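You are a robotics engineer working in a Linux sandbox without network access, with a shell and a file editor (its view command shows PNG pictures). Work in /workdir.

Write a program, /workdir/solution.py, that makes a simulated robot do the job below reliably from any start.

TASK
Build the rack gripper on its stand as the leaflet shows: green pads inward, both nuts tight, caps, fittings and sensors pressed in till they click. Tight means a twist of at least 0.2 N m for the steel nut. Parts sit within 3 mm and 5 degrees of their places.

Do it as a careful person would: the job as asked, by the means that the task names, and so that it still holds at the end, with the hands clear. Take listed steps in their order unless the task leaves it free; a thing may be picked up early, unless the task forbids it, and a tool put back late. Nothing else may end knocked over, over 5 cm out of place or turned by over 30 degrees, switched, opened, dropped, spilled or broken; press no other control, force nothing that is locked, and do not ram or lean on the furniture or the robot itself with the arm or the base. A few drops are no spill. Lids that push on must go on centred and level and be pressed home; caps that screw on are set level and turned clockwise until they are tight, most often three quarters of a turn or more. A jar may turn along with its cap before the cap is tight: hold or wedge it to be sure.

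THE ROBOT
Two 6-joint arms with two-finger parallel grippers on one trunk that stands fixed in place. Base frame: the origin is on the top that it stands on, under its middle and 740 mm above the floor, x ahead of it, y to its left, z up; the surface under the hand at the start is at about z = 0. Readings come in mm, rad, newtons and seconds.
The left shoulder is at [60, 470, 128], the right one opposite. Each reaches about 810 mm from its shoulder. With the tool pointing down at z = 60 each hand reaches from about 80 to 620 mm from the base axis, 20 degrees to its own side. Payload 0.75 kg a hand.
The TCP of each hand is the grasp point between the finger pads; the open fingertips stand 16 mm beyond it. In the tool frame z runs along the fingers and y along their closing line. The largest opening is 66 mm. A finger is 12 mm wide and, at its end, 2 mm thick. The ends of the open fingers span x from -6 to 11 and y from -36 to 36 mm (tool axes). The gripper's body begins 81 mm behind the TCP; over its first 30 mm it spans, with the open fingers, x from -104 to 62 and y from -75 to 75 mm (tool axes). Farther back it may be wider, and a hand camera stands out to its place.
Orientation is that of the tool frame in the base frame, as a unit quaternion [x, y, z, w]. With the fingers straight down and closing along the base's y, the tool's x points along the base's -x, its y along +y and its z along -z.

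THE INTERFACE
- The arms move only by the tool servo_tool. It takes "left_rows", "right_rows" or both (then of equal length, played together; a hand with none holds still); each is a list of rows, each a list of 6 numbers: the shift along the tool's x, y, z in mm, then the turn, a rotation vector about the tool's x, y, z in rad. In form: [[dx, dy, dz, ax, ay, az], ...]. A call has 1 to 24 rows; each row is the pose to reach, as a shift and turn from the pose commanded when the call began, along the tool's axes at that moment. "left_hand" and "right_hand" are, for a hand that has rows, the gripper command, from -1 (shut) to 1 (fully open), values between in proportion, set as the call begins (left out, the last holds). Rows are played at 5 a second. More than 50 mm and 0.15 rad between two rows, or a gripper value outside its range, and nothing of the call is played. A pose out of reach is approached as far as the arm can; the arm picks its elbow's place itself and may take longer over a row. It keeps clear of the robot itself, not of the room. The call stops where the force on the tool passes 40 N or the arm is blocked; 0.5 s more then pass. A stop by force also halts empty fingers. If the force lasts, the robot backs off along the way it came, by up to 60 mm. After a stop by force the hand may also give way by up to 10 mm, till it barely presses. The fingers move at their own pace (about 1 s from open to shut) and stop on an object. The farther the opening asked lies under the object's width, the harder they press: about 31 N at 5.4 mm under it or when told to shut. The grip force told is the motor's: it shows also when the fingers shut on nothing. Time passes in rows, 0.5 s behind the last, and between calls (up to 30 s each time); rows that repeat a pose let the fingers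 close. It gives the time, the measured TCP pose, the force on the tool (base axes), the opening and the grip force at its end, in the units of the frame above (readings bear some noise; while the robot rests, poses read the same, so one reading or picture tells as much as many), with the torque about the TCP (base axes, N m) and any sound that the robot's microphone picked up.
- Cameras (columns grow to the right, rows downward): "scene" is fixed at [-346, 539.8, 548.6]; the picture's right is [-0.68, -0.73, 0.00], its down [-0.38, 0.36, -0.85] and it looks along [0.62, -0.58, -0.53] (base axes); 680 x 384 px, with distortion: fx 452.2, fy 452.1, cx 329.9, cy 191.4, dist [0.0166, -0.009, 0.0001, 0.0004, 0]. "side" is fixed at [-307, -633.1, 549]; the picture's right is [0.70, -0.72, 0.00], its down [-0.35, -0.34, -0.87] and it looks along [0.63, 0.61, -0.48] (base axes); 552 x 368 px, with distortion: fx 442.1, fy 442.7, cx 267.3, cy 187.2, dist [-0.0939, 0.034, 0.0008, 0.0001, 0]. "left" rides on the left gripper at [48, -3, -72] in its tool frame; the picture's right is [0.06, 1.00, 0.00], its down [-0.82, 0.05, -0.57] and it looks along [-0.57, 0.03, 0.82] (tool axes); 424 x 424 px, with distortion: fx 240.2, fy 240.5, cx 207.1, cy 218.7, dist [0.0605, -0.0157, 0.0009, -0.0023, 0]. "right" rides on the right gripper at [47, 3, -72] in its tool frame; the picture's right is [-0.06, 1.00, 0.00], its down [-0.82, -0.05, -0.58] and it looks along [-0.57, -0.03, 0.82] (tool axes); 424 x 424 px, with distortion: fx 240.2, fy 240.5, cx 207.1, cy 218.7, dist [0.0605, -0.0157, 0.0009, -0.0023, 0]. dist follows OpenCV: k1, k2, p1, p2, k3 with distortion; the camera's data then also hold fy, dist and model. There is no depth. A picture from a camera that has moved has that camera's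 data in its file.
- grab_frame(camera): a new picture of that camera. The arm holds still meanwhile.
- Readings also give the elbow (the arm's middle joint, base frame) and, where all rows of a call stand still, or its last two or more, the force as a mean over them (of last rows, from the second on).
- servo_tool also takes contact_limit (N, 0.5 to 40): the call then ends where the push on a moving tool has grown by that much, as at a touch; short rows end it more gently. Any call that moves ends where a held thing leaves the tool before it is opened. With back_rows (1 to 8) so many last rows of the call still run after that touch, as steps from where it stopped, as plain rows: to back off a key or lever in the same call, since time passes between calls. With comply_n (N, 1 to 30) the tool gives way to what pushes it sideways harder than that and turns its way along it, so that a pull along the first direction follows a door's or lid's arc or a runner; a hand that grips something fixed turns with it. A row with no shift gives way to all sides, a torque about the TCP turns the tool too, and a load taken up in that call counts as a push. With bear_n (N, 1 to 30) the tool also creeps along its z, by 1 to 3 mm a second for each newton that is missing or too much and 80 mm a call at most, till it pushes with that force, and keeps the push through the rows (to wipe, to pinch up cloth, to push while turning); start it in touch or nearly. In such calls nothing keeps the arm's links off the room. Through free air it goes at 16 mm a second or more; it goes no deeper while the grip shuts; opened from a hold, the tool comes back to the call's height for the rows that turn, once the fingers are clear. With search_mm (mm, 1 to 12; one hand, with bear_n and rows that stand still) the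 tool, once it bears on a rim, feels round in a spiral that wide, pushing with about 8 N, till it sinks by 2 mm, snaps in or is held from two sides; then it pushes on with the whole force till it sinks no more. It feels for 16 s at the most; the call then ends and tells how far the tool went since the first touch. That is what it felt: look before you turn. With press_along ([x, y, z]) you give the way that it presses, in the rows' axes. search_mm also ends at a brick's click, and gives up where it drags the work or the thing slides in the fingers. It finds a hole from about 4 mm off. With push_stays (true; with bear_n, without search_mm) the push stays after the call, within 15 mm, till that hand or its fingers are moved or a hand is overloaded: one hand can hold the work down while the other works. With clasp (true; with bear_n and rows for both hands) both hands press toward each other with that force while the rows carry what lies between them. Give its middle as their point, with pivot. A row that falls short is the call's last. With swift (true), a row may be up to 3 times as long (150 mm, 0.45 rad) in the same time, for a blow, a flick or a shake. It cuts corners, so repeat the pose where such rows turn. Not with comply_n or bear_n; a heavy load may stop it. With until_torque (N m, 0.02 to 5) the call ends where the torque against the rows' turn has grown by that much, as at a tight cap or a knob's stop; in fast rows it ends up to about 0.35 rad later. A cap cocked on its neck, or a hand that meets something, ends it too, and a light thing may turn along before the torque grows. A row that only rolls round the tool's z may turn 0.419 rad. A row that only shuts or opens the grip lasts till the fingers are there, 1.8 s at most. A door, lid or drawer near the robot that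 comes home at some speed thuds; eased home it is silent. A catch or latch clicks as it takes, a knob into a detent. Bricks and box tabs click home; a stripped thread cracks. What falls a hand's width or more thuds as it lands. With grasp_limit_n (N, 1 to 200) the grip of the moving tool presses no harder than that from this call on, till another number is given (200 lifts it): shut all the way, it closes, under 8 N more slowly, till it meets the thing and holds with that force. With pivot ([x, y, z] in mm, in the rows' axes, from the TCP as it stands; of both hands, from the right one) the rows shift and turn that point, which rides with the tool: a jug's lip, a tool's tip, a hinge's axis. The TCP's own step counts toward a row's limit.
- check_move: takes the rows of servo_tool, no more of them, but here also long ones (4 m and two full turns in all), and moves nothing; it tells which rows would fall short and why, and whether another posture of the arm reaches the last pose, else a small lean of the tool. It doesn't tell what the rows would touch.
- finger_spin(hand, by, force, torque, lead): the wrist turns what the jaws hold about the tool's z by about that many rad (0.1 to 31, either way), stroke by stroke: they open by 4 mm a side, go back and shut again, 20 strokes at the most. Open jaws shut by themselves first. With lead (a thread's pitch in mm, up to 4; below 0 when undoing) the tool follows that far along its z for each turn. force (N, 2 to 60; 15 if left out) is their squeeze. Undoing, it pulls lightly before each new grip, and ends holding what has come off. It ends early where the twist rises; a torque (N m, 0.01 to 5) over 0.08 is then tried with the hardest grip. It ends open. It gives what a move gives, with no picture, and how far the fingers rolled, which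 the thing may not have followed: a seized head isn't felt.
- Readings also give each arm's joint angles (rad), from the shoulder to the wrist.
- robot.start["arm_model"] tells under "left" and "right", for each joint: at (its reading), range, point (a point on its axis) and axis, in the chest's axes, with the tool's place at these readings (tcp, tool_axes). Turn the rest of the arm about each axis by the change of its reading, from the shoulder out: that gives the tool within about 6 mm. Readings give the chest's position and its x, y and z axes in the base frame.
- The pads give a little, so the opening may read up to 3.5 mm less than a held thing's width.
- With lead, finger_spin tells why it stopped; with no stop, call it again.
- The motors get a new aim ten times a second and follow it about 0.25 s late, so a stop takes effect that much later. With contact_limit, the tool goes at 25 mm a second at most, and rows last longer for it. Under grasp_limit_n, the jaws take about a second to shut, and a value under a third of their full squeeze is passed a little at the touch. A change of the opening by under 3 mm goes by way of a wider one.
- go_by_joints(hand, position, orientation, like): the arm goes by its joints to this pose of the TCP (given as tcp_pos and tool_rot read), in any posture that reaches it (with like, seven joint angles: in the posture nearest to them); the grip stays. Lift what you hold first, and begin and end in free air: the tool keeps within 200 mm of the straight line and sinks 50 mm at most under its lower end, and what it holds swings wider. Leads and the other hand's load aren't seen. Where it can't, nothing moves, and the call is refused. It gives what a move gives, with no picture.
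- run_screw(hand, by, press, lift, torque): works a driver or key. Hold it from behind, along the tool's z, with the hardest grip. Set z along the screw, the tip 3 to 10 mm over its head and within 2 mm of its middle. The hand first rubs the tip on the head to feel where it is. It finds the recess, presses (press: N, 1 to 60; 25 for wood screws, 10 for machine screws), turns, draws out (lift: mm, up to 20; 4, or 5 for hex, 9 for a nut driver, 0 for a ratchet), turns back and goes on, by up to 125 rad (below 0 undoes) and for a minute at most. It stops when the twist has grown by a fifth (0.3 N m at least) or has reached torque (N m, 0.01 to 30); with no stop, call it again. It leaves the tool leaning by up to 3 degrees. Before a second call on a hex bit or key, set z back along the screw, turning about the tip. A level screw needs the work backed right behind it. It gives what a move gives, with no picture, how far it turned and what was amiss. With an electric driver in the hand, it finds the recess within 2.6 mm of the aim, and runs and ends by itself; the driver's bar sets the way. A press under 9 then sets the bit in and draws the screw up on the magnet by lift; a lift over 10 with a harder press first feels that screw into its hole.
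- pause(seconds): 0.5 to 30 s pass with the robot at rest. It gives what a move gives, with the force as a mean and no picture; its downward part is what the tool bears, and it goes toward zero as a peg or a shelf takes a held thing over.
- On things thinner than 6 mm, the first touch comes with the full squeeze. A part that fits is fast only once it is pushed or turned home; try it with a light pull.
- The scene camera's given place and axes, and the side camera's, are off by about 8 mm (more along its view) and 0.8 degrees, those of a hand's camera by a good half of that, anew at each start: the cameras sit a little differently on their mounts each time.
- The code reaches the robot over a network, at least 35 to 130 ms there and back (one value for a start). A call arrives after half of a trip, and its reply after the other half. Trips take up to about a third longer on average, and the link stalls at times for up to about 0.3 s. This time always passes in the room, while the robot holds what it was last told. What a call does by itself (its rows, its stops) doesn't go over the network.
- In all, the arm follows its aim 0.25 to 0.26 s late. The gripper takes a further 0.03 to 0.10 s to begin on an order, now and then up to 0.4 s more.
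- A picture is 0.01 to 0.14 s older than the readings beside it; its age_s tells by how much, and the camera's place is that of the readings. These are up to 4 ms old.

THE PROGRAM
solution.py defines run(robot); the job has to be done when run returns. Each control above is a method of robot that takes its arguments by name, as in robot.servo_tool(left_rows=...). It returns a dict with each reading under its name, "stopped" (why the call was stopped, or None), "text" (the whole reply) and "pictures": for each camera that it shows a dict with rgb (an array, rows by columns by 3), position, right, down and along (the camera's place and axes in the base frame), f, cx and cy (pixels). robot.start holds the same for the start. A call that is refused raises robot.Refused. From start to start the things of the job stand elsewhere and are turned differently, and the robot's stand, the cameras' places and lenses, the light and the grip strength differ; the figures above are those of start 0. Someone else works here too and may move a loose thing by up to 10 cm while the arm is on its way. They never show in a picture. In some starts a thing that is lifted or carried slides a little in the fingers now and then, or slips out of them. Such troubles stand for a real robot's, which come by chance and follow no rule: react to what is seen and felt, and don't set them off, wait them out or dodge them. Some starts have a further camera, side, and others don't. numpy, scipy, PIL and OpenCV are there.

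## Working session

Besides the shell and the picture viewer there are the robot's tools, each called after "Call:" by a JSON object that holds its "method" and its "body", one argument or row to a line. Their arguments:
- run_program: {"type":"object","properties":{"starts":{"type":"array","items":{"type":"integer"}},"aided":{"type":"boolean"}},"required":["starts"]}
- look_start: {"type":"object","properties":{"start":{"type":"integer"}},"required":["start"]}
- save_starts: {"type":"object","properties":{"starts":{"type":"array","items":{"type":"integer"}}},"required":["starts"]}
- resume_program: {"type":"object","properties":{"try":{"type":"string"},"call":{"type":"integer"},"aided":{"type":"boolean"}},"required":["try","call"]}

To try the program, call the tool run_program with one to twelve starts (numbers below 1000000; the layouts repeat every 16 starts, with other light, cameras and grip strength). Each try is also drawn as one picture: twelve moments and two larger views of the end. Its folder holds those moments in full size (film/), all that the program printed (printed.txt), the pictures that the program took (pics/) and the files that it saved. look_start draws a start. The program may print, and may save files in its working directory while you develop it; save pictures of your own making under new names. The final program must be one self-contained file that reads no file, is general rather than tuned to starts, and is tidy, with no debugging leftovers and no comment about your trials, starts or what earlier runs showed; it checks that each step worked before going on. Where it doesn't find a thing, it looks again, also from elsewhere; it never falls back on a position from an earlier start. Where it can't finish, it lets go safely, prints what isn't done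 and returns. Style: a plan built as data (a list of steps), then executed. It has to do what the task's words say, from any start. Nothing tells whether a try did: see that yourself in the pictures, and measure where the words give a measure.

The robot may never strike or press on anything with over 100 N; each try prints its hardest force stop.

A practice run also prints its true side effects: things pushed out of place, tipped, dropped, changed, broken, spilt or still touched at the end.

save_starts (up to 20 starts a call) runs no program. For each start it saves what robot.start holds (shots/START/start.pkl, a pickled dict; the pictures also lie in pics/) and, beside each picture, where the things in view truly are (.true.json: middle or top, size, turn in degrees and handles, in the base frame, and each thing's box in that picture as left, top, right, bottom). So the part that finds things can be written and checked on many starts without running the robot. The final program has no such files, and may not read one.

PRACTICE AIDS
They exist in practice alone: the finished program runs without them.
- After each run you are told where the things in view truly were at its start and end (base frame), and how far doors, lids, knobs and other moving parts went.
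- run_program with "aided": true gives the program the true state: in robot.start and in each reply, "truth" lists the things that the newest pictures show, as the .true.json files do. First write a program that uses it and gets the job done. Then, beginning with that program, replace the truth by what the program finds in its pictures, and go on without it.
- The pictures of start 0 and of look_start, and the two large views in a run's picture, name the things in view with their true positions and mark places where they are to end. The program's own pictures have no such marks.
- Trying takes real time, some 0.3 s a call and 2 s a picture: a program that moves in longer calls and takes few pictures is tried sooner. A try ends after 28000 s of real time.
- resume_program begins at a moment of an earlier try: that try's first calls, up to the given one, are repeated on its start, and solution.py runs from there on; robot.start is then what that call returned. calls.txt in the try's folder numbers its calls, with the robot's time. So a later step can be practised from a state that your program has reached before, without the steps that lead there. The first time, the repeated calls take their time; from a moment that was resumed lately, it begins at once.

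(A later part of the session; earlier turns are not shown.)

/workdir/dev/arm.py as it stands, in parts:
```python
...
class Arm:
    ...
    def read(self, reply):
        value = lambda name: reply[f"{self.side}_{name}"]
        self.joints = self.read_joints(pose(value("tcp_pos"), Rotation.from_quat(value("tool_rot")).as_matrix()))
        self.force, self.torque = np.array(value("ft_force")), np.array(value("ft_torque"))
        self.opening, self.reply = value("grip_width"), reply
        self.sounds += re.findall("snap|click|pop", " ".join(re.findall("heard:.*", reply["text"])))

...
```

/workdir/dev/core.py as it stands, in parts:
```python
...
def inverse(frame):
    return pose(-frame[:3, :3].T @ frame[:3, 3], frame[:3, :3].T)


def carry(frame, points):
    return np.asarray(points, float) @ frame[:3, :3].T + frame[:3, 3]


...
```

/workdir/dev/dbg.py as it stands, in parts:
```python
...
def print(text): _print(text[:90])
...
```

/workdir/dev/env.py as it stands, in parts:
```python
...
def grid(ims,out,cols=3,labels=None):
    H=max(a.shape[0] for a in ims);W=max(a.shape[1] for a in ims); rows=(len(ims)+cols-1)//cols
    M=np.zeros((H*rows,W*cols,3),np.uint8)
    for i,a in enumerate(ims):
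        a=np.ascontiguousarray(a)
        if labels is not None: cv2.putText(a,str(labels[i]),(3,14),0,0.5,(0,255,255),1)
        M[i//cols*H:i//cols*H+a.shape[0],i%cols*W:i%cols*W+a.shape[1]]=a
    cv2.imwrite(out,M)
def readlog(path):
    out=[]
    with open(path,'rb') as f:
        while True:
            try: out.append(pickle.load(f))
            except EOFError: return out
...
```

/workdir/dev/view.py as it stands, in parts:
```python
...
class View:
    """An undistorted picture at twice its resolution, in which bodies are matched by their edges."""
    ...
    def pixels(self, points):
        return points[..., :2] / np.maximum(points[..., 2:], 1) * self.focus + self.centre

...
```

Call:
{"method": "run_program", "body": {
  "starts": [113,114,115,116,117,118,119,120,121,122],
  "aided": true
}}

```text
start 113: the program crashed; ended at 767 s after 561 calls; force stops 1, the hardest at 40 N; side effects: none; picture: runs/034_start113/film.png
truly, at the start (base frame, mm): wrist plate middle [302.0, 368.0, 5.0], turned -97.0 degrees; gripper housing middle [140.0, 273.0, 9.0], turned 130.0 degrees; brass pinion middle [539.0, -247.0, 11.0], turned 172.0 degrees; gripper cover middle [388.0, 223.0, 4.0], turned -45.0 degrees; toothed jaw middle [176.0, 41.0, 21.0], turned -73.0 degrees; gripper finger middle [445.0, -158.0, 40.0], turned 89.0 degrees; toothed jaw middle [231.0, -183.0, 21.0], turned -104.0 degrees; gripper finger middle [105.0, -277.0, 40.0], turned -139.0 degrees; steel nut middle [98.0, -40.0, 8.0], turned 60.0 degrees; finger cap middle [458.0, 0.0, 8.0], turned 82.0 degrees; air fitting middle [387.0, -281.0, 14.0], turned 0.0 degrees; jaw sensor middle [415.0, -94.0, 20.0], turned 58.0 degrees; steel nut middle [437.0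, -427.0, 8.0], turned 15.0 degrees; finger cap middle [428.0, -284.0, 8.0], turned -140.0 degrees; air fitting middle [430.0, 54.0, 14.0], turned 41.0 degrees; jaw sensor middle [303.0, -414.0, 20.0], turned -31.0 degrees
truly, at the end (base frame, mm): wrist plate middle [302.0, 368.0, 5.0], turned -97.0 degrees; gripper housing middle [140.0, 273.0, 9.0], turned 130.0 degrees; brass pinion middle [539.0, -247.0, 11.0], turned 172.0 degrees; gripper cover middle [388.0, 223.0, 4.0], turned -45.0 degrees; toothed jaw middle [176.0, 41.0, 21.0], turned -73.0 degrees; gripper finger middle [445.0, -158.0, 40.0], turned 89.0 degrees; toothed jaw middle [231.0, -183.0, 21.0], turned -104.0 degrees; gripper finger middle [105.0, -277.0, 40.0], turned -139.0 degrees; steel nut middle [98.0, -40.0, 8.0], turned 60.0 degrees; finger cap middle [458.0, 0.0, 8.0], turned 82.0 degrees; air fitting middle [387.0, -281.0, 14.0], turned 0.0 degrees; jaw sensor middle [415.0, -94.0, 20.0], turned 58.0 degrees; steel nut middle [656.0, -341.0, 8.0], turned 169.0 degrees; finger cap middle [428.0, -284.0, 8.0], turned -140.0 degrees; air fitting middle [430.0, 54.0, 14.0], turned 41.0 degrees; jaw sensor middle [303.0, -414.0, 20.0], turned -31.0 degrees
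ench, step.kind): raise Trouble('none found')
           ~~~~~~^^^^^^^^^^^^^^^^^^
  File "solution.py", line 1449, in search
    chart, wanted = look_around(bench), True
                    ~~~~~~~~~~~^^^^^^^
  File "solution.py", line 1332, in look_around
    glances += [Glance(shot) for shot in shots]
                                         ^^^^^
  File "solution.py", line 1331, in <genexpr>
    (look_from(bench, arm, frame) for frame in lookouts(arm)))
     ~~~~~~~~~^^^^^^^^^^^^^^^^^^^
  File "solution.py", line 1296, in look_from
    bench.travel(arm, frame, FULL_OPENING)
    ~~~~~~~~~~~~^^^^^^^^^^^^^^^^^^^^^^^^^^
  File "solution.py", line 1072, in travel
    self.move(arm, goal, opening)
    ~~~~~~~~~^^^^^^^^^^^^^^^^^^^^
  File "solution.py", line 1075, in move
    legs = self.route(arm, goal) or next(self.routes(arm, goal))
           ~~~~~~~~~~^^^^^^^^^^^
  File "solution.py", line 1049, in route
    return next((legs for legs in islice(self.routes(arm, goal), 4)
                 if arm.allows([q for corners, _ in legs for q in corners] + list(beyond))), None)
  File "solution.py", line 1050, in <genexpr>
    if arm.allows([q for corners, _ in legs for q in corners] + list(beyond))), None)
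       ~~~~~~~~~~^^^^^^^^^^^^^^^^^^^^^^^^^^^^^^^^^^^^^^^^^^^^^^^^^^^^^^^^^^^^
  File "solution.py", line 550, in allows
    text = self.robot.check_move(**{self.side + "_rows": steps.tolist()})["text"]
           ~~~~~~~~~~~~~~~~~~~~~^^^^^^^^^^^^^^^^^^^^^^^^^^^^^^^^^^^^^^^^^
  File "solution.py", line 2146, in call
    if s.n > 560: raise Trouble('out of time')
                  ^^^^^^^^^^^^^^^^^^^^^^^^^^^^
<run_path>.Trouble: out of time

During handling of the above exception, another exception occurred:

Traceback (most recent call last):
  File "solution.py", line 2258, in run
    say('TROUBLE', t); truth(b, step, True); checkpoint(b, 'trouble')
                       ~~~~~^^^^^^^^^^^^^^^
  File "solution.py", line 2198, in truth
    b.robot.grab_frame(camera='scene'); T = b.robot.truth; origin = b.built['stand'].frame @ upright(0, 0, 0, 180)
    ~~~~~~~~~~~~~~~~~~^^^^^^^^^^^^^^^^
  File "solution.py", line 2146, in call
    if s.n > 560: raise Trouble('out of time')
                  ^^^^^^^^^^^^^^^^^^^^^^^^^^^^
<run_path>.Trouble: out of time

start 114: the program crashed; ended at 846 s after 561 calls; force stops 0; side effects: none; picture: runs/034_start114/film.png
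truly, at the start (base frame, mm): wrist plate middle [474.0, 345.0, 5.0], turned -64.0 degrees; gripper housing middle [339.0, 365.0, 9.0], turned -94.0 degrees; brass pinion middle [294.0, -299.0, 11.0], turned 29.0 degrees; gripper cover middle [148.0, 150.0, 4.0], turned 167.0 degrees; toothed jaw middle [198.0, -138.0, 21.0], turned 82.0 degrees; gripper finger middle [421.0, -94.0, 40.0], turned 146.0 degrees; toothed jaw middle [280.0, -170.0, 21.0], turned -74.0 degrees; gripper finger middle [504.0, -366.0, 40.0], turned 45.0 degrees; steel nut middle [347.0, -429.0, 8.0], turned -141.0 degrees; finger cap middle [71.0, -173.0, 8.0], turned 54.0 degrees; air fitting middle [426.0, -146.0, 14.0], turned 148.0 degrees; jaw sensor middle [344.0, -305.0, 20.0], turned 145.0 degrees; steel nut middle [619.0, -238.0, 8.0], turned 83.0 degrees; finger cap middle [214.0, -402.0, 8.0], turned 59.0 degrees; air fitting middle [483.0, -258.0, 14.0], turned -172.0 degrees; jaw sensor middle [384.0, -357.0, 20.0], turned -100.0 degrees
truly, at the end (base frame, mm): wrist plate middle [474.0, 345.0, 5.0], turned -64.0 degrees; gripper housing middle [339.0, 365.0, 9.0], turned -94.0 degrees; brass pinion middle [294.0, -299.0, 11.0], turned 29.0 degrees; gripper cover middle [148.0, 150.0, 4.0], turned 167.0 degrees; toothed jaw middle [198.0, -138.0, 21.0], turned 82.0 degrees; gripper finger middle [421.0, -94.0, 40.0], turned 146.0 degrees; toothed jaw middle [280.0, -170.0, 21.0], turned -74.0 degrees; gripper finger middle [504.0, -366.0, 40.0], turned 45.0 degrees; steel nut middle [112.0, -60.0, 8.0], turned 120.0 degrees; finger cap middle [71.0, -173.0, 8.0], turned 54.0 degrees; air fitting middle [426.0, -146.0, 14.0], turned 148.0 degrees; jaw sensor middle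 [344.0, -305.0, 20.0], turned 145.0 degrees; steel nut middle [619.0, -238.0, 8.0], turned 83.0 degrees; finger cap middle [214.0, -402.0, 8.0], turned 59.0 degrees; air fitting middle [483.0, -258.0, 14.0], turned -172.0 degrees; jaw sensor middle [384.0, -357.0, 20.0], turned -100.0 degrees
 ~~~~~~~~~~~~~^^^^^^^^^^^^
  File "solution.py", line 1821, in carry_to_spot
    identify(bench, part.kind, part.frame)
    ~~~~~~~~^^^^^^^^^^^^^^^^^^^^^^^^^^^^^^
  File "solution.py", line 1428, in identify
    shots, probe = list(islice(look_closely(bench, kind.middle(guess)), 3)), Thing(kind)
                   ~~~~^^^^^^^^^^^^^^^^^^^^^^^^^^^^^^^^^^^^^^^^^^^^^^^^^^^^
  File "solution.py", line 1311, in look_at
    yield look_from(bench, arm, frame)
          ~~~~~~~~~^^^^^^^^^^^^^^^^^^^
  File "solution.py", line 1296, in look_from
    bench.travel(arm, frame, FULL_OPENING)
    ~~~~~~~~~~~~^^^^^^^^^^^^^^^^^^^^^^^^^^
  File "solution.py", line 1072, in travel
    self.move(arm, goal, opening)
    ~~~~~~~~~^^^^^^^^^^^^^^^^^^^^
  File "solution.py", line 1075, in move
    legs = self.route(arm, goal) or next(self.routes(arm, goal))
           ~~~~~~~~~~^^^^^^^^^^^
  File "solution.py", line 1049, in route
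    return next((legs for legs in islice(self.routes(arm, goal), 4)
                 if arm.allows([q for corners, _ in legs for q in corners] + list(beyond))), None)
  File "solution.py", line 1050, in <genexpr>
    if arm.allows([q for corners, _ in legs for q in corners] + list(beyond))), None)
       ~~~~~~~~~~^^^^^^^^^^^^^^^^^^^^^^^^^^^^^^^^^^^^^^^^^^^^^^^^^^^^^^^^^^^^
  File "solution.py", line 550, in allows
    text = self.robot.check_move(**{self.side + "_rows": steps.tolist()})["text"]
           ~~~~~~~~~~~~~~~~~~~~~^^^^^^^^^^^^^^^^^^^^^^^^^^^^^^^^^^^^^^^^^
  File "solution.py", line 2146, in call
    if s.n > 560: raise Trouble('out of time')
                  ^^^^^^^^^^^^^^^^^^^^^^^^^^^^
<run_path>.Trouble: out of time

During handling of the above exception, another exception occurred:

Traceback (most recent call last):
  File "solution.py", line 2258, in run
    say('TROUBLE', t); truth(b, step, True); checkpoint(b, 'trouble')
                       ~~~~~^^^^^^^^^^^^^^^
  File "solution.py", line 2198, in truth
    b.robot.grab_frame(camera='scene'); T = b.robot.truth; origin = b.built['stand'].frame @ upright(0, 0, 0, 180)
    ~~~~~~~~~~~~~~~~~~^^^^^^^^^^^^^^^^
  File "solution.py", line 2146, in call
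    if s.n > 560: raise Trouble('out of time')
                  ^^^^^^^^^^^^^^^^^^^^^^^^^^^^
<run_path>.Trouble: out of time

start 115: the program ran to its end; ended at 553 s after 345 calls; force stops 0; side effects: none; picture: runs/034_start115/film.png
truly, at the start (base frame, mm): wrist plate middle [452.0, 205.0, 5.0], turned 47.0 degrees; gripper housing middle [273.0, 263.0, 9.0], turned 56.0 degrees; brass pinion middle [80.0, -139.0, 11.0], turned 50.0 degrees; gripper cover middle [422.0, 343.0, 4.0], turned -73.0 degrees; toothed jaw middle [218.0, -92.0, 21.0], turned -58.0 degrees; gripper finger middle [344.0, -486.0, 40.0], turned -3.0 degrees; toothed jaw middle [324.0, -217.0, 21.0], turned -105.0 degrees; gripper finger middle [455.0, -349.0, 40.0], turned -163.0 degrees; steel nut middle [160.0, -336.0, 8.0], turned -165.0 degrees; finger cap middle [296.0, 121.0, 8.0], turned -91.0 degrees; air fitting middle [487.0, -181.0, 14.0], turned -8.0 degrees; jaw sensor middle [508.0, 6.0, 20.0], turned 27.0 degrees; steel nut middle [384.0, -362.0, 8.0], turned 124.0 degrees; finger cap middle [254.0, 31.0, 8.0], turned -148.0 degrees; air fitting middle [230.0, -236.0, 14.0], turned 152.0 degrees; jaw sensor middle [307.0, -381.0, 20.0], turned 99.0 degrees
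truly, at the end (base frame, mm): wrist plate middle [452.0, 205.0, 5.0], turned 47.0 degrees; gripper housing middle [273.0, 263.0, 9.0], turned 56.0 degrees; brass pinion middle [110.0, -38.0, 11.0], turned -75.0 degrees; gripper cover middle [422.0, 343.0, 4.0], turned -73.0 degrees; toothed jaw middle [218.0, -92.0, 21.0], turned -58.0 degrees; gripper finger middle [344.0, -486.0, 40.0], turned -3.0 degrees; toothed jaw middle [324.0, -217.0, 21.0], turned -105.0 degrees; gripper finger middle [455.0, -349.0, 40.0], turned -163.0 degrees; steel nut middle [160.0, -336.0, 8.0], turned -165.0 degrees; finger cap middle [296.0, 121.0, 8.0], turned -91.0 degrees; air fitting middle [487.0, -181.0, 14.0], turned -8.0 degrees; jaw sensor middle [508.0, 6.0, 20.0], turned 27.0 degrees; steel nut middle [347.0, -260.0, 14.0], turned -13.0 degrees; finger cap middle [254.0, 31.0, 8.0], turned -148.0 degrees; air fitting middle [230.0, -236.0, 14.0], turned 152.0 degrees; jaw sensor middle [307.0, -381.0, 20.0], turned 99.0 degrees
nut None 297.7
pinion True 541.0

start 116: the program ran to its end; ended at 470 s after 347 calls; force stops 0; side effects: none; picture: runs/034_start116/film.png
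truly, at the start (base frame, mm): wrist plate middle [431.0, 164.0, 5.0], turned -92.0 degrees; gripper housing middle [108.0, 278.0, 9.0], turned 70.0 degrees; brass pinion middle [421.0, -182.0, 11.0], turned 99.0 degrees; gripper cover middle [311.0, 202.0, 4.0], turned -146.0 degrees; toothed jaw middle [170.0, -214.0, 21.0], turned 27.0 degrees; gripper finger middle [425.0, -19.0, 40.0], turned 93.0 degrees; toothed jaw middle [296.0, -249.0, 21.0], turned -94.0 degrees; gripper finger middle [449.0, -354.0, 40.0], turned 1.0 degrees; steel nut middle [273.0, -437.0, 8.0], turned 45.0 degrees; finger cap middle [184.0, -9.0, 8.0], turned -97.0 degrees; air fitting middle [553.0, -346.0, 14.0], turned -30.0 degrees; jaw sensor middle [411.0, -129.0, 20.0], turned -173.0 degrees; steel nut middle [137.0, -348.0, 8.0], turned 136.0 degrees; finger cap middle [413.0, -288.0, 8.0], turned -3.0 degrees; air fitting middle [395.0, 199.0, 14.0], turned -30.0 degrees; jaw sensor middle [481.0, -297.0, 20.0], turned -114.0 degrees
truly, at the end (base frame, mm): wrist plate middle [431.0, 164.0, 5.0], turned -92.0 degrees; gripper housing middle [108.0, 278.0, 9.0], turned 70.0 degrees; brass pinion middle [339.0, -168.0, 11.0], turned 124.0 degrees; gripper cover middle [311.0, 202.0, 4.0], turned -146.0 degrees; toothed jaw middle [170.0, -214.0, 21.0], turned 27.0 degrees; gripper finger middle [425.0, -19.0, 40.0], turned 93.0 degrees; toothed jaw middle [296.0, -249.0, 21.0], turned -94.0 degrees; gripper finger middle [449.0, -354.0, 40.0], turned 1.0 degrees; steel nut middle [279.0, -439.0, 8.0], turned 45.0 degrees; finger cap middle [184.0, -9.0, 8.0], turned -97.0 degrees; air fitting middle [553.0, -346.0, 14.0], turned -30.0 degrees; jaw sensor middle [411.0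, -129.0, 20.0], turned -173.0 degrees; steel nut middle [137.0, -348.0, 8.0], turned 136.0 degrees; finger cap middle [413.0, -288.0, 8.0], turned -3.0 degrees; air fitting middle [395.0, 199.0, 14.0], turned -30.0 degrees; jaw sensor middle [481.0, -297.0, 20.0], turned -114.0 degrees
nut True 299.6
nut True 374.8
pinion True 458.0

start 117: the program ran to its end; ended at 640 s after 450 calls; force stops 0; side effects: none; picture: runs/034_start117/film.png
truly, at the start (base frame, mm): wrist plate middle [438.0, 96.0, 5.0], turned -94.0 degrees; gripper housing middle [259.0, 330.0, 9.0], turned -78.0 degrees; brass pinion middle [165.0, -51.0, 11.0], turned -13.0 degrees; gripper cover middle [420.0, 228.0, 4.0], turned -134.0 degrees; toothed jaw middle [110.0, -76.0, 21.0], turned 90.0 degrees; gripper finger middle [542.0, -176.0, 40.0], turned -73.0 degrees; toothed jaw middle [488.0, -334.0, 21.0], turned 147.0 degrees; gripper finger middle [377.0, -386.0, 40.0], turned 94.0 degrees; steel nut middle [146.0, -288.0, 8.0], turned 109.0 degrees; finger cap middle [234.0, -111.0, 8.0], turned 95.0 degrees; air fitting middle [290.0, -120.0, 14.0], turned -34.0 degrees; jaw sensor middle [411.0, -240.0, 20.0], turned -11.0 degrees; steel nut middle [620.0, -187.0, 8.0], turned -159.0 degrees; finger cap middle [256.0, -316.0, 8.0], turned -123.0 degrees; air fitting middle [181.0, 43.0, 14.0], turned -50.0 degrees; jaw sensor middle [306.0, -255.0, 20.0], turned -12.0 degrees
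truly, at the end (base frame, mm): wrist plate middle [438.0, 96.0, 5.0], turned -94.0 degrees; gripper housing middle [259.0, 330.0, 9.0], turned -78.0 degrees; brass pinion middle [110.0, 56.0, 11.0], turned -60.0 degrees; gripper cover middle [420.0, 228.0, 4.0], turned -134.0 degrees; toothed jaw middle [110.0, -76.0, 21.0], turned 90.0 degrees; gripper finger middle [542.0, -176.0, 40.0], turned -73.0 degrees; toothed jaw middle [488.0, -334.0, 21.0], turned 147.0 degrees; gripper finger middle [377.0, -386.0, 40.0], turned 94.0 degrees; steel nut middle [150.0, -279.0, 8.0], turned 106.0 degrees; finger cap middle [234.0, -111.0, 8.0], turned 95.0 degrees; air fitting middle [290.0, -120.0, 14.0], turned -34.0 degrees; jaw sensor middle [411.0, -240.0, 20.0], turned -11.0 degrees; steel nut middle [620.0, -187.0, 8.0], turned -159.0 degrees; finger cap middle [256.0, -316.0, 8.0], turned -123.0 degrees; air fitting middle [181.0, 43.0, 14.0], turned -50.0 degrees; jaw sensor middle [306.0, -255.0, 20.0], turned -12.0 degrees
nut True 296.5
nut True 371.3
pinion True 629.5

start 118: the program ran to its end; ended at 614 s after 429 calls; force stops 0; side effects: none; picture: runs/034_start118/film.png
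truly, at the start (base frame, mm): wrist plate middle [374.0, 110.0, 5.0], turned 91.0 degrees; gripper housing middle [37.0, 307.0, 9.0], turned 98.0 degrees; brass pinion middle [166.0, 9.0, 11.0], turned 96.0 degrees; gripper cover middle [289.0, 365.0, 4.0], turned -80.0 degrees; toothed jaw middle [336.0, -311.0, 21.0], turned 90.0 degrees; gripper finger middle [234.0, -267.0, 40.0], turned 86.0 degrees; toothed jaw middle [231.0, -146.0, 21.0], turned -99.0 degrees; gripper finger middle [229.0, -387.0, 40.0], turned 89.0 degrees; steel nut middle [134.0, -343.0, 8.0], turned 87.0 degrees; finger cap middle [368.0, -53.0, 8.0], turned -115.0 degrees; air fitting middle [363.0, 22.0, 14.0], turned -160.0 degrees; jaw sensor middle [453.0, -253.0, 20.0], turned 19.0 degrees; steel nut middle [123.0, -229.0, 8.0], turned 98.0 degrees; finger cap middle [406.0, -195.0, 8.0], turned 123.0 degrees; air fitting middle [67.0, 39.0, 14.0], turned -126.0 degrees; jaw sensor middle [568.0, -257.0, 20.0], turned 83.0 degrees
truly, at the end (base frame, mm): wrist plate middle [374.0, 110.0, 5.0], turned 91.0 degrees; gripper housing middle [37.0, 307.0, 9.0], turned 98.0 degrees; brass pinion middle [134.0, 22.0, 11.0], turned 105.0 degrees; gripper cover middle [289.0, 365.0, 4.0], turned -80.0 degrees; toothed jaw middle [336.0, -311.0, 21.0], turned 90.0 degrees; gripper finger middle [234.0, -267.0, 40.0], turned 86.0 degrees; toothed jaw middle [231.0, -146.0, 21.0], turned -99.0 degrees; gripper finger middle [229.0, -387.0, 40.0], turned 89.0 degrees; steel nut middle [134.0, -343.0, 8.0], turned 87.0 degrees; finger cap middle [368.0, -53.0, 8.0], turned -115.0 degrees; air fitting middle [363.0, 22.0, 14.0], turned -160.0 degrees; jaw sensor middle [453.0, -253.0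, 20.0], turned 19.0 degrees; steel nut middle [117.0, -231.0, 8.0], turned 105.0 degrees; finger cap middle [406.0, -195.0, 8.0], turned 123.0 degrees; air fitting middle [67.0, 39.0, 14.0], turned -126.0 degrees; jaw sensor middle [568.0, -257.0, 20.0], turned 83.0 degrees
nut True 286.1
nut True 362.1
pinion True 601.4

start 119: the program ran to its end; ended at 647 s after 444 calls; force stops 0; side effects: none; picture: runs/034_start119/film.png
truly, at the start (base frame, mm): wrist plate middle [378.0, 238.0, 5.0], turned -170.0 degrees; gripper housing middle [233.0, 186.0, 9.0], turned 91.0 degrees; brass pinion middle [270.0, -156.0, 11.0], turned -77.0 degrees; gripper cover middle [398.0, 318.0, 4.0], turned 174.0 degrees; toothed jaw middle [570.0, -264.0, 21.0], turned 159.0 degrees; gripper finger middle [343.0, -179.0, 40.0], turned -94.0 degrees; toothed jaw middle [262.0, -391.0, 21.0], turned 111.0 degrees; gripper finger middle [458.0, -431.0, 40.0], turned -101.0 degrees; steel nut middle [299.0, -278.0, 8.0], turned -49.0 degrees; finger cap middle [676.0, -279.0, 8.0], turned 55.0 degrees; air fitting middle [495.0, -36.0, 14.0], turned -79.0 degrees; jaw sensor middle [139.0, -208.0, 20.0], turned 87.0 degrees; steel nut middle [506.0, -342.0, 8.0], turned -73.0 degrees; finger cap middle [261.0, -218.0, 8.0], turned -9.0 degrees; air fitting middle [396.0, -393.0, 14.0], turned 176.0 degrees; jaw sensor middle [477.0, -129.0, 20.0], turned 71.0 degrees
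truly, at the end (base frame, mm): wrist plate middle [378.0, 238.0, 5.0], turned -170.0 degrees; gripper housing middle [233.0, 186.0, 9.0], turned 91.0 degrees; brass pinion middle [149.0, 41.0, 11.0], turned 15.0 degrees; gripper cover middle [398.0, 318.0, 4.0], turned 174.0 degrees; toothed jaw middle [573.0, -266.0, 21.0], turned 158.0 degrees; gripper finger middle [343.0, -179.0, 40.0], turned -94.0 degrees; toothed jaw middle [262.0, -391.0, 21.0], turned 111.0 degrees; gripper finger middle [458.0, -431.0, 40.0], turned -101.0 degrees; steel nut middle [499.0, -219.0, 8.0], turned 173.0 degrees; finger cap middle [676.0, -279.0, 8.0], turned 55.0 degrees; air fitting middle [495.0, -36.0, 14.0], turned -79.0 degrees; jaw sensor middle [139.0, -208.0, 20.0], turned 87.0 degrees; steel nut middle [506.0, -342.0, 8.0], turned -73.0 degrees; finger cap middle [261.0, -218.0, 8.0], turned -9.0 degrees; air fitting middle [396.0, -393.0, 14.0], turned 176.0 degrees; jaw sensor middle [477.0, -129.0, 20.0], turned 71.0 degrees
nut True 316.4
nut True 400.6
pinion True 636.1

start 120: the program ran to its end; ended at 675 s after 467 calls; force stops 0; side effects: none; picture: runs/034_start120/film.png
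truly, at the start (base frame, mm): wrist plate middle [405.0, 176.0, 5.0], turned -119.0 degrees; gripper housing middle [169.0, 254.0, 9.0], turned -35.0 degrees; brass pinion middle [337.0, -251.0, 11.0], turned 167.0 degrees; gripper cover middle [490.0, 299.0, 4.0], turned -9.0 degrees; toothed jaw middle [180.0, 27.0, 21.0], turned 90.0 degrees; gripper finger middle [168.0, -112.0, 40.0], turned -169.0 degrees; toothed jaw middle [395.0, -456.0, 21.0], turned 39.0 degrees; gripper finger middle [511.0, -489.0, 40.0], turned 167.0 degrees; steel nut middle [267.0, -233.0, 8.0], turned 8.0 degrees; finger cap middle [516.0, 66.0, 8.0], turned -155.0 degrees; air fitting middle [116.0, -213.0, 14.0], turned -28.0 degrees; jaw sensor middle [606.0, -319.0, 20.0], turned 46.0 degrees; steel nut middle [168.0, -330.0, 8.0], turned -57.0 degrees; finger cap middle [672.0, -325.0, 8.0], turned -60.0 degrees; air fitting middle [477.0, 62.0, 14.0], turned 61.0 degrees; jaw sensor middle [530.0, -299.0, 20.0], turned -93.0 degrees
truly, at the end (base frame, mm): wrist plate middle [405.0, 176.0, 5.0], turned -119.0 degrees; gripper housing middle [169.0, 254.0, 9.0], turned -35.0 degrees; brass pinion middle [268.0, -249.0, 11.0], turned 166.0 degrees; gripper cover middle [490.0, 299.0, 4.0], turned -9.0 degrees; toothed jaw middle [180.0, 27.0, 21.0], turned 90.0 degrees; gripper finger middle [168.0, -112.0, 40.0], turned -169.0 degrees; toothed jaw middle [395.0, -456.0, 21.0], turned 39.0 degrees; gripper finger middle [511.0, -489.0, 40.0], turned 167.0 degrees; steel nut middle [290.0, 50.0, 8.0], turned 151.0 degrees; finger cap middle [516.0, 66.0, 8.0], turned -155.0 degrees; air fitting middle [116.0, -213.0, 14.0], turned -28.0 degrees; jaw sensor middle [606.0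, -319.0, 20.0], turned 46.0 degrees; steel nut middle [168.0, -330.0, 8.0], turned -57.0 degrees; finger cap middle [672.0, -325.0, 8.0], turned -60.0 degrees; air fitting middle [477.0, 62.0, 14.0], turned 61.0 degrees; jaw sensor middle [530.0, -299.0, 20.0], turned -93.0 degrees
nut True 492.1
nut True 579.2
pinion True 664.5

start 121: the program crashed; ended at 817 s after 561 calls; force stops 0; side effects: none; picture: runs/034_start121/film.png
truly, at the start (base frame, mm): wrist plate middle [359.0, 252.0, 5.0], turned -77.0 degrees; gripper housing middle [122.0, 249.0, 9.0], turned -46.0 degrees; brass pinion middle [311.0, -101.0, 11.0], turned 108.0 degrees; gripper cover middle [392.0, 368.0, 4.0], turned 92.0 degrees; toothed jaw middle [233.0, -372.0, 21.0], turned 104.0 degrees; gripper finger middle [190.0, -84.0, 40.0], turned 113.0 degrees; toothed jaw middle [107.0, -221.0, 21.0], turned 38.0 degrees; gripper finger middle [407.0, -360.0, 40.0], turned 71.0 degrees; steel nut middle [267.0, -116.0, 8.0], turned 50.0 degrees; finger cap middle [200.0, -282.0, 8.0], turned -26.0 degrees; air fitting middle [436.0, -103.0, 14.0], turned 157.0 degrees; jaw sensor middle [428.0, -203.0, 20.0], turned 23.0 degrees; steel nut middle [162.0, -380.0, 8.0], turned -152.0 degrees; finger cap middle [276.0, 186.0, 8.0], turned 94.0 degrees; air fitting middle [412.0, 86.0, 14.0], turned 175.0 degrees; jaw sensor middle [365.0, -291.0, 20.0], turned -11.0 degrees
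truly, at the end (base frame, mm): wrist plate middle [359.0, 252.0, 5.0], turned -77.0 degrees; gripper housing middle [122.0, 249.0, 9.0], turned -46.0 degrees; brass pinion middle [311.0, -101.0, 11.0], turned 108.0 degrees; gripper cover middle [392.0, 368.0, 4.0], turned 92.0 degrees; toothed jaw middle [233.0, -372.0, 21.0], turned 104.0 degrees; gripper finger middle [190.0, -84.0, 40.0], turned 113.0 degrees; toothed jaw middle [107.0, -221.0, 21.0], turned 38.0 degrees; gripper finger middle [407.0, -360.0, 40.0], turned 71.0 degrees; steel nut middle [300.0, -68.0, 13.0], turned 3.0 degrees; finger cap middle [200.0, -282.0, 8.0], turned -26.0 degrees; air fitting middle [436.0, -103.0, 14.0], turned 157.0 degrees; jaw sensor middle [428.0, -203.0, 20.0], turned 23.0 degrees; steel nut middle [162.0, -380.0, 8.0], turned -152.0 degrees; finger cap middle [276.0, 186.0, 8.0], turned 94.0 degrees; air fitting middle [412.0, 86.0, 14.0], turned 175.0 degrees; jaw sensor middle [365.0, -291.0, 20.0], turned -11.0 degrees
); break
  File "solution.py", line 2211, in ready
    if not search(bench, step.kind): raise Trouble('none found')
           ~~~~~~^^^^^^^^^^^^^^^^^^
  File "solution.py", line 1449, in search
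    chart, wanted = look_around(bench), True
                    ~~~~~~~~~~~^^^^^^^
  File "solution.py", line 1332, in look_around
    glances += [Glance(shot) for shot in shots]
                                         ^^^^^
  File "solution.py", line 1310, in look_at
    if room == 25 and norm(frame - wanted) < shortfall and arm.reaches(frame, 0.3) and bench.permits(arm, frame, frame):
                                                                                       ~~~~~~~~~~~~~^^^^^^^^^^^^^^^^^^^
  File "solution.py", line 1054, in permits
    return self.route(arm, goal, arm.line(goal, target)) is not None
           ~~~~~~~~~~^^^^^^^^^^^^^^^^^^^^^^^^^^^^^^^^^^^
  File "solution.py", line 1049, in route
    return next((legs for legs in islice(self.routes(arm, goal), 4)
                 if arm.allows([q for corners, _ in legs for q in corners] + list(beyond))), None)
  File "solution.py", line 1050, in <genexpr>
    if arm.allows([q for corners, _ in legs for q in corners] + list(beyond))), None)
       ~~~~~~~~~~^^^^^^^^^^^^^^^^^^^^^^^^^^^^^^^^^^^^^^^^^^^^^^^^^^^^^^^^^^^^
  File "solution.py", line 550, in allows
    text = self.robot.check_move(**{self.side + "_rows": steps.tolist()})["text"]
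           ~~~~~~~~~~~~~~~~~~~~~^^^^^^^^^^^^^^^^^^^^^^^^^^^^^^^^^^^^^^^^^
  File "solution.py", line 2146, in call
    if s.n > 560: raise Trouble('out of time')
                  ^^^^^^^^^^^^^^^^^^^^^^^^^^^^
<run_path>.Trouble: out of time

During handling of the above exception, another exception occurred:

Traceback (most recent call last):
  File "solution.py", line 2258, in run
    say('TROUBLE', t); truth(b, step, True); checkpoint(b, 'trouble')
                       ~~~~~^^^^^^^^^^^^^^^
  File "solution.py", line 2198, in truth
    b.robot.grab_frame(camera='scene'); T = b.robot.truth; origin = b.built['stand'].frame @ upright(0, 0, 0, 180)
    ~~~~~~~~~~~~~~~~~~^^^^^^^^^^^^^^^^
  File "solution.py", line 2146, in call
    if s.n > 560: raise Trouble('out of time')
                  ^^^^^^^^^^^^^^^^^^^^^^^^^^^^
<run_path>.Trouble: out of time

start 122: the program ran to its end; ended at 683 s after 449 calls; force stops 0; side effects: none; picture: runs/034_start122/film.png
truly, at the start (base frame, mm): wrist plate middle [230.0, 243.0, 5.0], turned 137.0 degrees; gripper housing middle [35.0, 160.0, 9.0], turned 152.0 degrees; brass pinion middle [481.0, -213.0, 11.0], turned 26.0 degrees; gripper cover middle [272.0, 391.0, 4.0], turned 148.0 degrees; toothed jaw middle [-13.0, -99.0, 21.0], turned 169.0 degrees; gripper finger middle [233.0, -150.0, 40.0], turned 9.0 degrees; toothed jaw middle [320.0, -416.0, 21.0], turned -172.0 degrees; gripper finger middle [135.0, -203.0, 40.0], turned -102.0 degrees; steel nut middle [457.0, -264.0, 8.0], turned -43.0 degrees; finger cap middle [366.0, 11.0, 8.0], turned 95.0 degrees; air fitting middle [414.0, -199.0, 14.0], turned 6.0 degrees; jaw sensor middle [358.0, 110.0, 20.0], turned -69.0 degrees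; steel nut middle [43.0, -281.0, 8.0], turned -1.0 degrees; finger cap middle [460.0, -310.0, 8.0], turned 133.0 degrees; air fitting middle [99.0, -140.0, 14.0], turned -3.0 degrees; jaw sensor middle [314.0, -275.0, 20.0], turned 144.0 degrees
truly, at the end (base frame, mm): wrist plate middle [230.0, 243.0, 5.0], turned 137.0 degrees; gripper housing middle [35.0, 160.0, 9.0], turned 152.0 degrees; brass pinion middle [468.0, -216.0, 7.0], turned 139.0 degrees; gripper cover middle [272.0, 391.0, 4.0], turned 148.0 degrees; toothed jaw middle [-13.0, -99.0, 21.0], turned 169.0 degrees; gripper finger middle [233.0, -150.0, 40.0], turned 9.0 degrees; toothed jaw middle [320.0, -416.0, 21.0], turned -172.0 degrees; gripper finger middle [135.0, -203.0, 40.0], turned -102.0 degrees; steel nut middle [151.0, 81.0, 8.0], turned 46.0 degrees; finger cap middle [366.0, 11.0, 8.0], turned 95.0 degrees; air fitting middle [414.0, -199.0, 14.0], turned 6.0 degrees; jaw sensor middle [358.0, 110.0, 20.0], turned -69.0 degrees; steel nut middle [43.0, -281.0, 8.0], turned -1.0 degrees; finger cap middle [460.0, -310.0, 8.0], turned 133.0 degrees; air fitting middle [99.0, -140.0, 14.0], turned -3.0 degrees; jaw sensor middle [314.0, -275.0, 20.0], turned 144.0 degrees
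nut True 308.4
nut True 667.6
```

```bash
cd /workdir; for s in 113 114 115 120 121 122; do echo "== $s"; grep -E "^#####|^TROUBLE|^way|^again|^identified|TRUTH|set down|SLID" runs/034_start$s/say.txt | sed -n '/drop/,$p' | python3 -c "
import sys,re
out=''
for l in sys.stdin:
    l=re.sub(r'(\d+)\.\d+(e-\d+)?',lambda m: m.group(0)[:4] if m.group(1)=='0' else m.group(1),l.strip()); l=re.sub(r' +',' ',l).replace(', ',',')
    out+=('\n'+l[6:]) if l.startswith('#####') else ' | '+l
print(out)" | cut -c1-1500; done
```

```text
== 113

drop nut | way dropped 100 | TRUTH [([98,-40,8],60,0),([656,-341,8],169,0)] | again nut 0.43 [ 386. -554. 13] 90 90 | again nut 0.42 [ 359 -220. 8. ] 0.0 0.0 | again nut 0.41 [ 506. -550. 13] 90 -41 | again nut 1 [ 666. -326. 13] 90 -5 | TROUBLE the right arm was stopped on its way | TRUTH [([98,-40,8],60,0),([656,-341,8],169,0)] | TROUBLE out of time
== 114

drop nut | way dropped 100 | TRUTH [([237,-324,14],-22,90),([619,-238,8],83,0)] | again nut 0.47 [ 350. -218. 13] 90 -168 | again nut 0.44 [ 302. -558. 13] 90 90 | again nut 0.43 [ 450. -558. 13] 90 78 | again nut 0.79 [122. 146. 21] 90 -108 | again nut 0.74 [166. 134. 21] 90 -84 | again nut 0.72 [ 474. -134. 13] 90 -108 | again nut 0.72 [ 118. -274. 13] 90 -96 | identified nut [ 118 -268 13] 90 -110 | way False right 25 lean 89 tilts 90 90 [ 121 -261 13] [144 -5 13] [] cpu 39 | set down True | TRUTH [([152,1,13],-46,90),([619,-238,8],83,0)] | way False left 20 lean 40 tilts 90 0.0 [144 -4 13] [110. -60. 0.] [] cpu 4 | set down True | TRUTH [([112,-60,8],120,0),([619,-238,8],83,0)] | TROUBLE out of time
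== 115

drop nut | way dropped 60 | TRUTH [([160,-336,8],-165,0),([347,-260,14],-13,90)] | again nut 0.9 [ 346. -258. 13] 90 -59 | identified nut [ 348 -260 13] 89 77 | TROUBLE no way | TRUTH [([160,-336,8],-165,0),([347,-260,14],-13,90)] | TROUBLE no way | TRUTH [([160,-336,8],-165,0),([347,-260,14],-13,90)] | TROUBLE no way | TRUTH [([160,-336,8],-165,0),([347,-260,14],-13,90)] | TRUTH [([160,-336,8],-165,0),([347,-260,14],-13,90)]
drop nut
drop pinion | way dropped 100 | TRUTH [([79,-145,7],22,90)] | again pinion 0.99 [ 80. -148. 10] 180 0.0 | identified pinion [ 80 -147 6] 90 -69 | way False right 21 lean 45 tilts 90 0.0 [ 77 -137 6] [110. -40. 0.] [] cpu 12 | set down True | TRUTH [([110,-38,11],-75,0)] | identified pinion [110 -39 11 ] 0.14 0.03 | TRUTH [([110,-38,11],-75,0)]
== 120

drop nut | way dropped 60 | TRUTH [([245,-175,8],-15,180),([168,-330,8],-57,0)] | again nut 1 [ 234. -182. 13] 90 48 | identified nut [ 239 -176 6] 179 -111 | way False right 39 lean 130 tilts 179 90 [ 239 -176 14] [115 134 13] [] cpu 34 | set down True | TRUTH [([116,144,13],-135,90),([168,-330,8],-57,0)] | identified nut [111 139 14] 90 -45 | way False left 20 lean 40 tilts 90 0.0 [116 134 15] [230. -20. 0.] [] cpu 4 | set down True | TRUTH [([233,-16,8],105,0),([168,-330,8],-57,0)] | identified nut [226 -20 8] 0.32 -0.00 | TRUTH [([233,-16,8],105,0),([168,-330,8],-57,0)]
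drop nut | way dropped 60 | TRUTH [([291,50,8],151,2),([168,-330,8],-57,0)] | again nut 0.98 [286. 46. 13] 90 162 | identified nut [284 45 7] 0.47 0.05 | TRUTH [([290,50,8],151,0),([168,-330,8],-57,0)]
drop pinion | way dropped 60 | TRUTH [([268,-249,11],166,0)] | again pinion 0.92 [ 260. -254. 10] 180 0.0 | identified pinion [ 262 -252 12. ] 1 -0.61 | TRUTH [([268,-249,11],166,0)]
== 121

drop nut | way dropped 60 | TRUTH [([300,-68,13],3,90),([162,-380,8],-152,0)] | again nut 0.75 [298. -74. 13] 90 96 | again nut 0.59 [ 346. -114. 13] 90 -174 | again nut 0.54 [ 343 -226. 8. ] 0.0 0.0 | again nut 0.56 [ 342. -154. 13] 90 17 | again nut 0.47 [-116. -396. 8.] 180 0.0 | again nut 0.4 [-114. 40. 8.] 180 0.0 | again nut 0.4 [-114. -40. 8.] 180 0.0 | again nut 0.34 [374. 334. 21] 90 54 | TROUBLE none found | TRUTH [([300,-68,13],3,90),([162,-380,8],-152,0)] | TROUBLE out of time
== 122

drop nut | way dropped 60 | TRUTH [([458,-265,8],-50,0),([43,-281,8],-1,0)] | again nut 1 [ 458. -270. 13] 90 59 | identified nut [ 457 -266 8] 0.40 -0.01 | TRUTH [([458,-265,8],-50,0),([43,-281,8],-1,0)]
drop nut | way dropped 60 | TRUTH [([495,-200,9],100,176),([43,-281,8],-1,0)] | again nut 1 [ 498. -202. 13] 90 84 | identified nut [ 499 -199 8] 179 69 | TROUBLE the pinion is not where it was | TRUTH [([499,-198,8],106,180),([43,-281,8],-1,0)] | again pinion 1 [ 462. -214. 6] 90 -138 | identified pinion [ 465 -214 7] 89 -124 | way False right 47 lean 135 tilts 179 90 [ 498 -199 16] [155 54 13] [] cpu 27 | set down True | TRUTH [([152,61,13],46,90),([43,-281,8],-1,0)] | identified nut [151 59 13 ] 90 135 | way False left 23 lean 45 tilts 90 0.0 [157 53 13] [150. 80. 0.] [] cpu 3 | set down True | TRUTH [([151,81,8],46,0),([43,-281,8],-1,0)] | identified nut [148 79 8] 0.38 -0.00 | TRUTH [([151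,81,8],46,0),([43,-281,8],-1,0)]
```

```bash
cd /workdir; grep -B7 "TROUBLE the right arm" runs/034_start113/say.txt | cut -c1-260; awk '/again nut 0.75/{f=1} f{print} /again nut 0.59/{if(f)exit}' runs/034_start121/say.txt | grep -v " see " | cut -c1-150 | head -30; ls runs/034_start115/cp* runs/034_start121/cp*; cat > dev/t26.py <<'EOF'
exec(open('/workdir/dev/env.py').read())
ims=[]
for run,pt,lo,hi in (('115',(347,-260,14),150,215),('121',(300,-68,13),150,215)):
    L=readlog(f'/workdir/runs/034_start{run}/log.pkl'); out=[]
    for p in [e for e in L if e['tag']=='pic' and lo<e['n']<hi]:
        cam=p['tool']@p['mount']; s=carry(inverse(cam),pt); v=View(p['pic']); uv=v.pixels(s).astype(int)
        if 0<s[2]<200 and (uv>90).all() and (uv<334).all():
            a=np.clip(v.rgb,0,255).astype(np.uint8)[uv[1]-90:uv[1]+90,uv[0]-90:uv[0]+90,::-1]; out.append((p['n'],cv2.resize(a[::-1,::-1],None,fx=2.2,fy=2.2,interpolation=cv2.INTER_CUBIC)))
    print([n for n,_ in out]); ims+=[a for _,a in (out[-3:]+[out[-1]]*3)[:3]]
grid(ims,'/workdir/v/o.png',3)
EOF
python3 dev/t26.py
```

```text
   403 see stand 0.65 n530 [ 0.4 -1.5  0.7] [-0.1 -0.  -0.1]
 405 r rows 13 open 66  pad [ 112.4 -161.9  269.3] lag [-1 21 -5  0  8  2] F [2.3 7.6 6.9] w 65.9 
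   407 see stand 0.90 n155 [ 0.8 -0.8  0.5] [-0.1 -0.   0.1]
again nut 1.0 [ 666.   -326.     13.54] 90.0 -5.9999999999999964
 411 r rows 27 open 66  pad [ 619.9 -337.5  105.3] lag [-1  4 -3  0 10  1] F [ 3.5 -0.2  4.9] w 65.9 
 416 r rows 12 open 66  pad [ 640.8 -367.5  108.6] lag [-1  7 14 -3 -4  3] F [ 8.8 -0.3  4.9] w 65.9 
 421 r rows 17 open 66  pad [ 634.3 -352.6  114.1] lag [0 0 0 0 0 0] F [-8.5 -0.4 -2.9] w 65.9 stops so far: 1, the hardest at 40 N | stopped in row 7 (right hand): the force on the tool passed its limit at 40 N (the readings are from after the stop); the comm
TROUBLE the right arm was stopped on its way
again nut 0.75 [298.   -74.    13.54] 90.0 96.00000000000001
 209 r rows 23 open 66  pad [ 273.3 -115.1  100.9] lag [  4  -1   2 -12   2  17] F [1.3 1.5 5.8] w 66.0 
 214 r rows 18 open 66  pad [337.9 -97.7 104.3] lag [ 3  3  1 -4 -1  6] F [1.8 1.4 5.9] w 66.0 
 220 r rows 30 open 66  pad [257.2 -50.2  97.5] lag [ 0 14  2  1  0  0] F [1.9 8.1 4.4] w 66.0 
   trial False [295.88 -74.21  13.54] 90 96 [(0.28, 250), (0.29, 244), (0.3, 214)]
   trial True [299.36 -72.13   7.23] 109 89 [(0.17, 264), (0.2, 254), (0.56, 180)]
   trial False [287.59  21.41  14.51] 90 49 [(0.12, 99), (0.06, 100)]
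   trial True [294.46  -1.48  17.87] 82 43 [(0.08, 183), (0.24, 95), (0.11, 82)]
   trial False [290.08  18.07  14.46] 90 34 [(0.21, 83), (0.15, 93)]
   trial True [282.04  12.34  26.56] 97 37 [(0.07, 222), (0.02, 79), (0.1, 255)]
   trial False [289.86   8.35  13.61] 90 -135 [(0.08, 71), (0.09, 91)]
   trial True [300.35  -0.99  16.76] 86 -116 [(0.12, 114), (0.29, 117), (0.07, 94)]
   trial False [311.81 -66.48   8.49] 180 85 [(0.15, 229), (0.13, 213), (0.16, 221)]
   trial True [293.59 -73.08  14.25] 171 -11 [(0.15, 264), (0.27, 264), (0.2, 217)]
   trial False [ 359.23 -117.76    8.16] 0 0 [(0.18, 195), (0.21, 115), (0.28, 202)]
   trial True [ 357.13 -115.85   12.17] 16 0 [(0.29, 193), (0.23, 121), (0.37, 194)]
   trial False [ 359.1  -116.78    8.07] 180 -16 [(0.17, 265), (0.16, 152), (0.24, 257)]
   trial True [ 358.39 -117.87    9.79] 168 -161 [(0.2, 264), (0.17, 159), (0.27, 265)]
again nut 0.59 [ 346.   -114.     13.54] 90.0 -174.00000000000003
runs/034_start115/cp_162.pkl
runs/034_start115/cp_223.pkl
runs/034_start115/cp_224.pkl
runs/034_start115/cp_225.pkl
runs/034_start115/cp_226.pkl
runs/034_start115/cp_287.pkl
runs/034_start121/cp_162.pkl
runs/034_start121/cp_254.pkl
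runs/034_start121/cp_488.pkl
[212]
[168, 172, 179, 183, 211]
```

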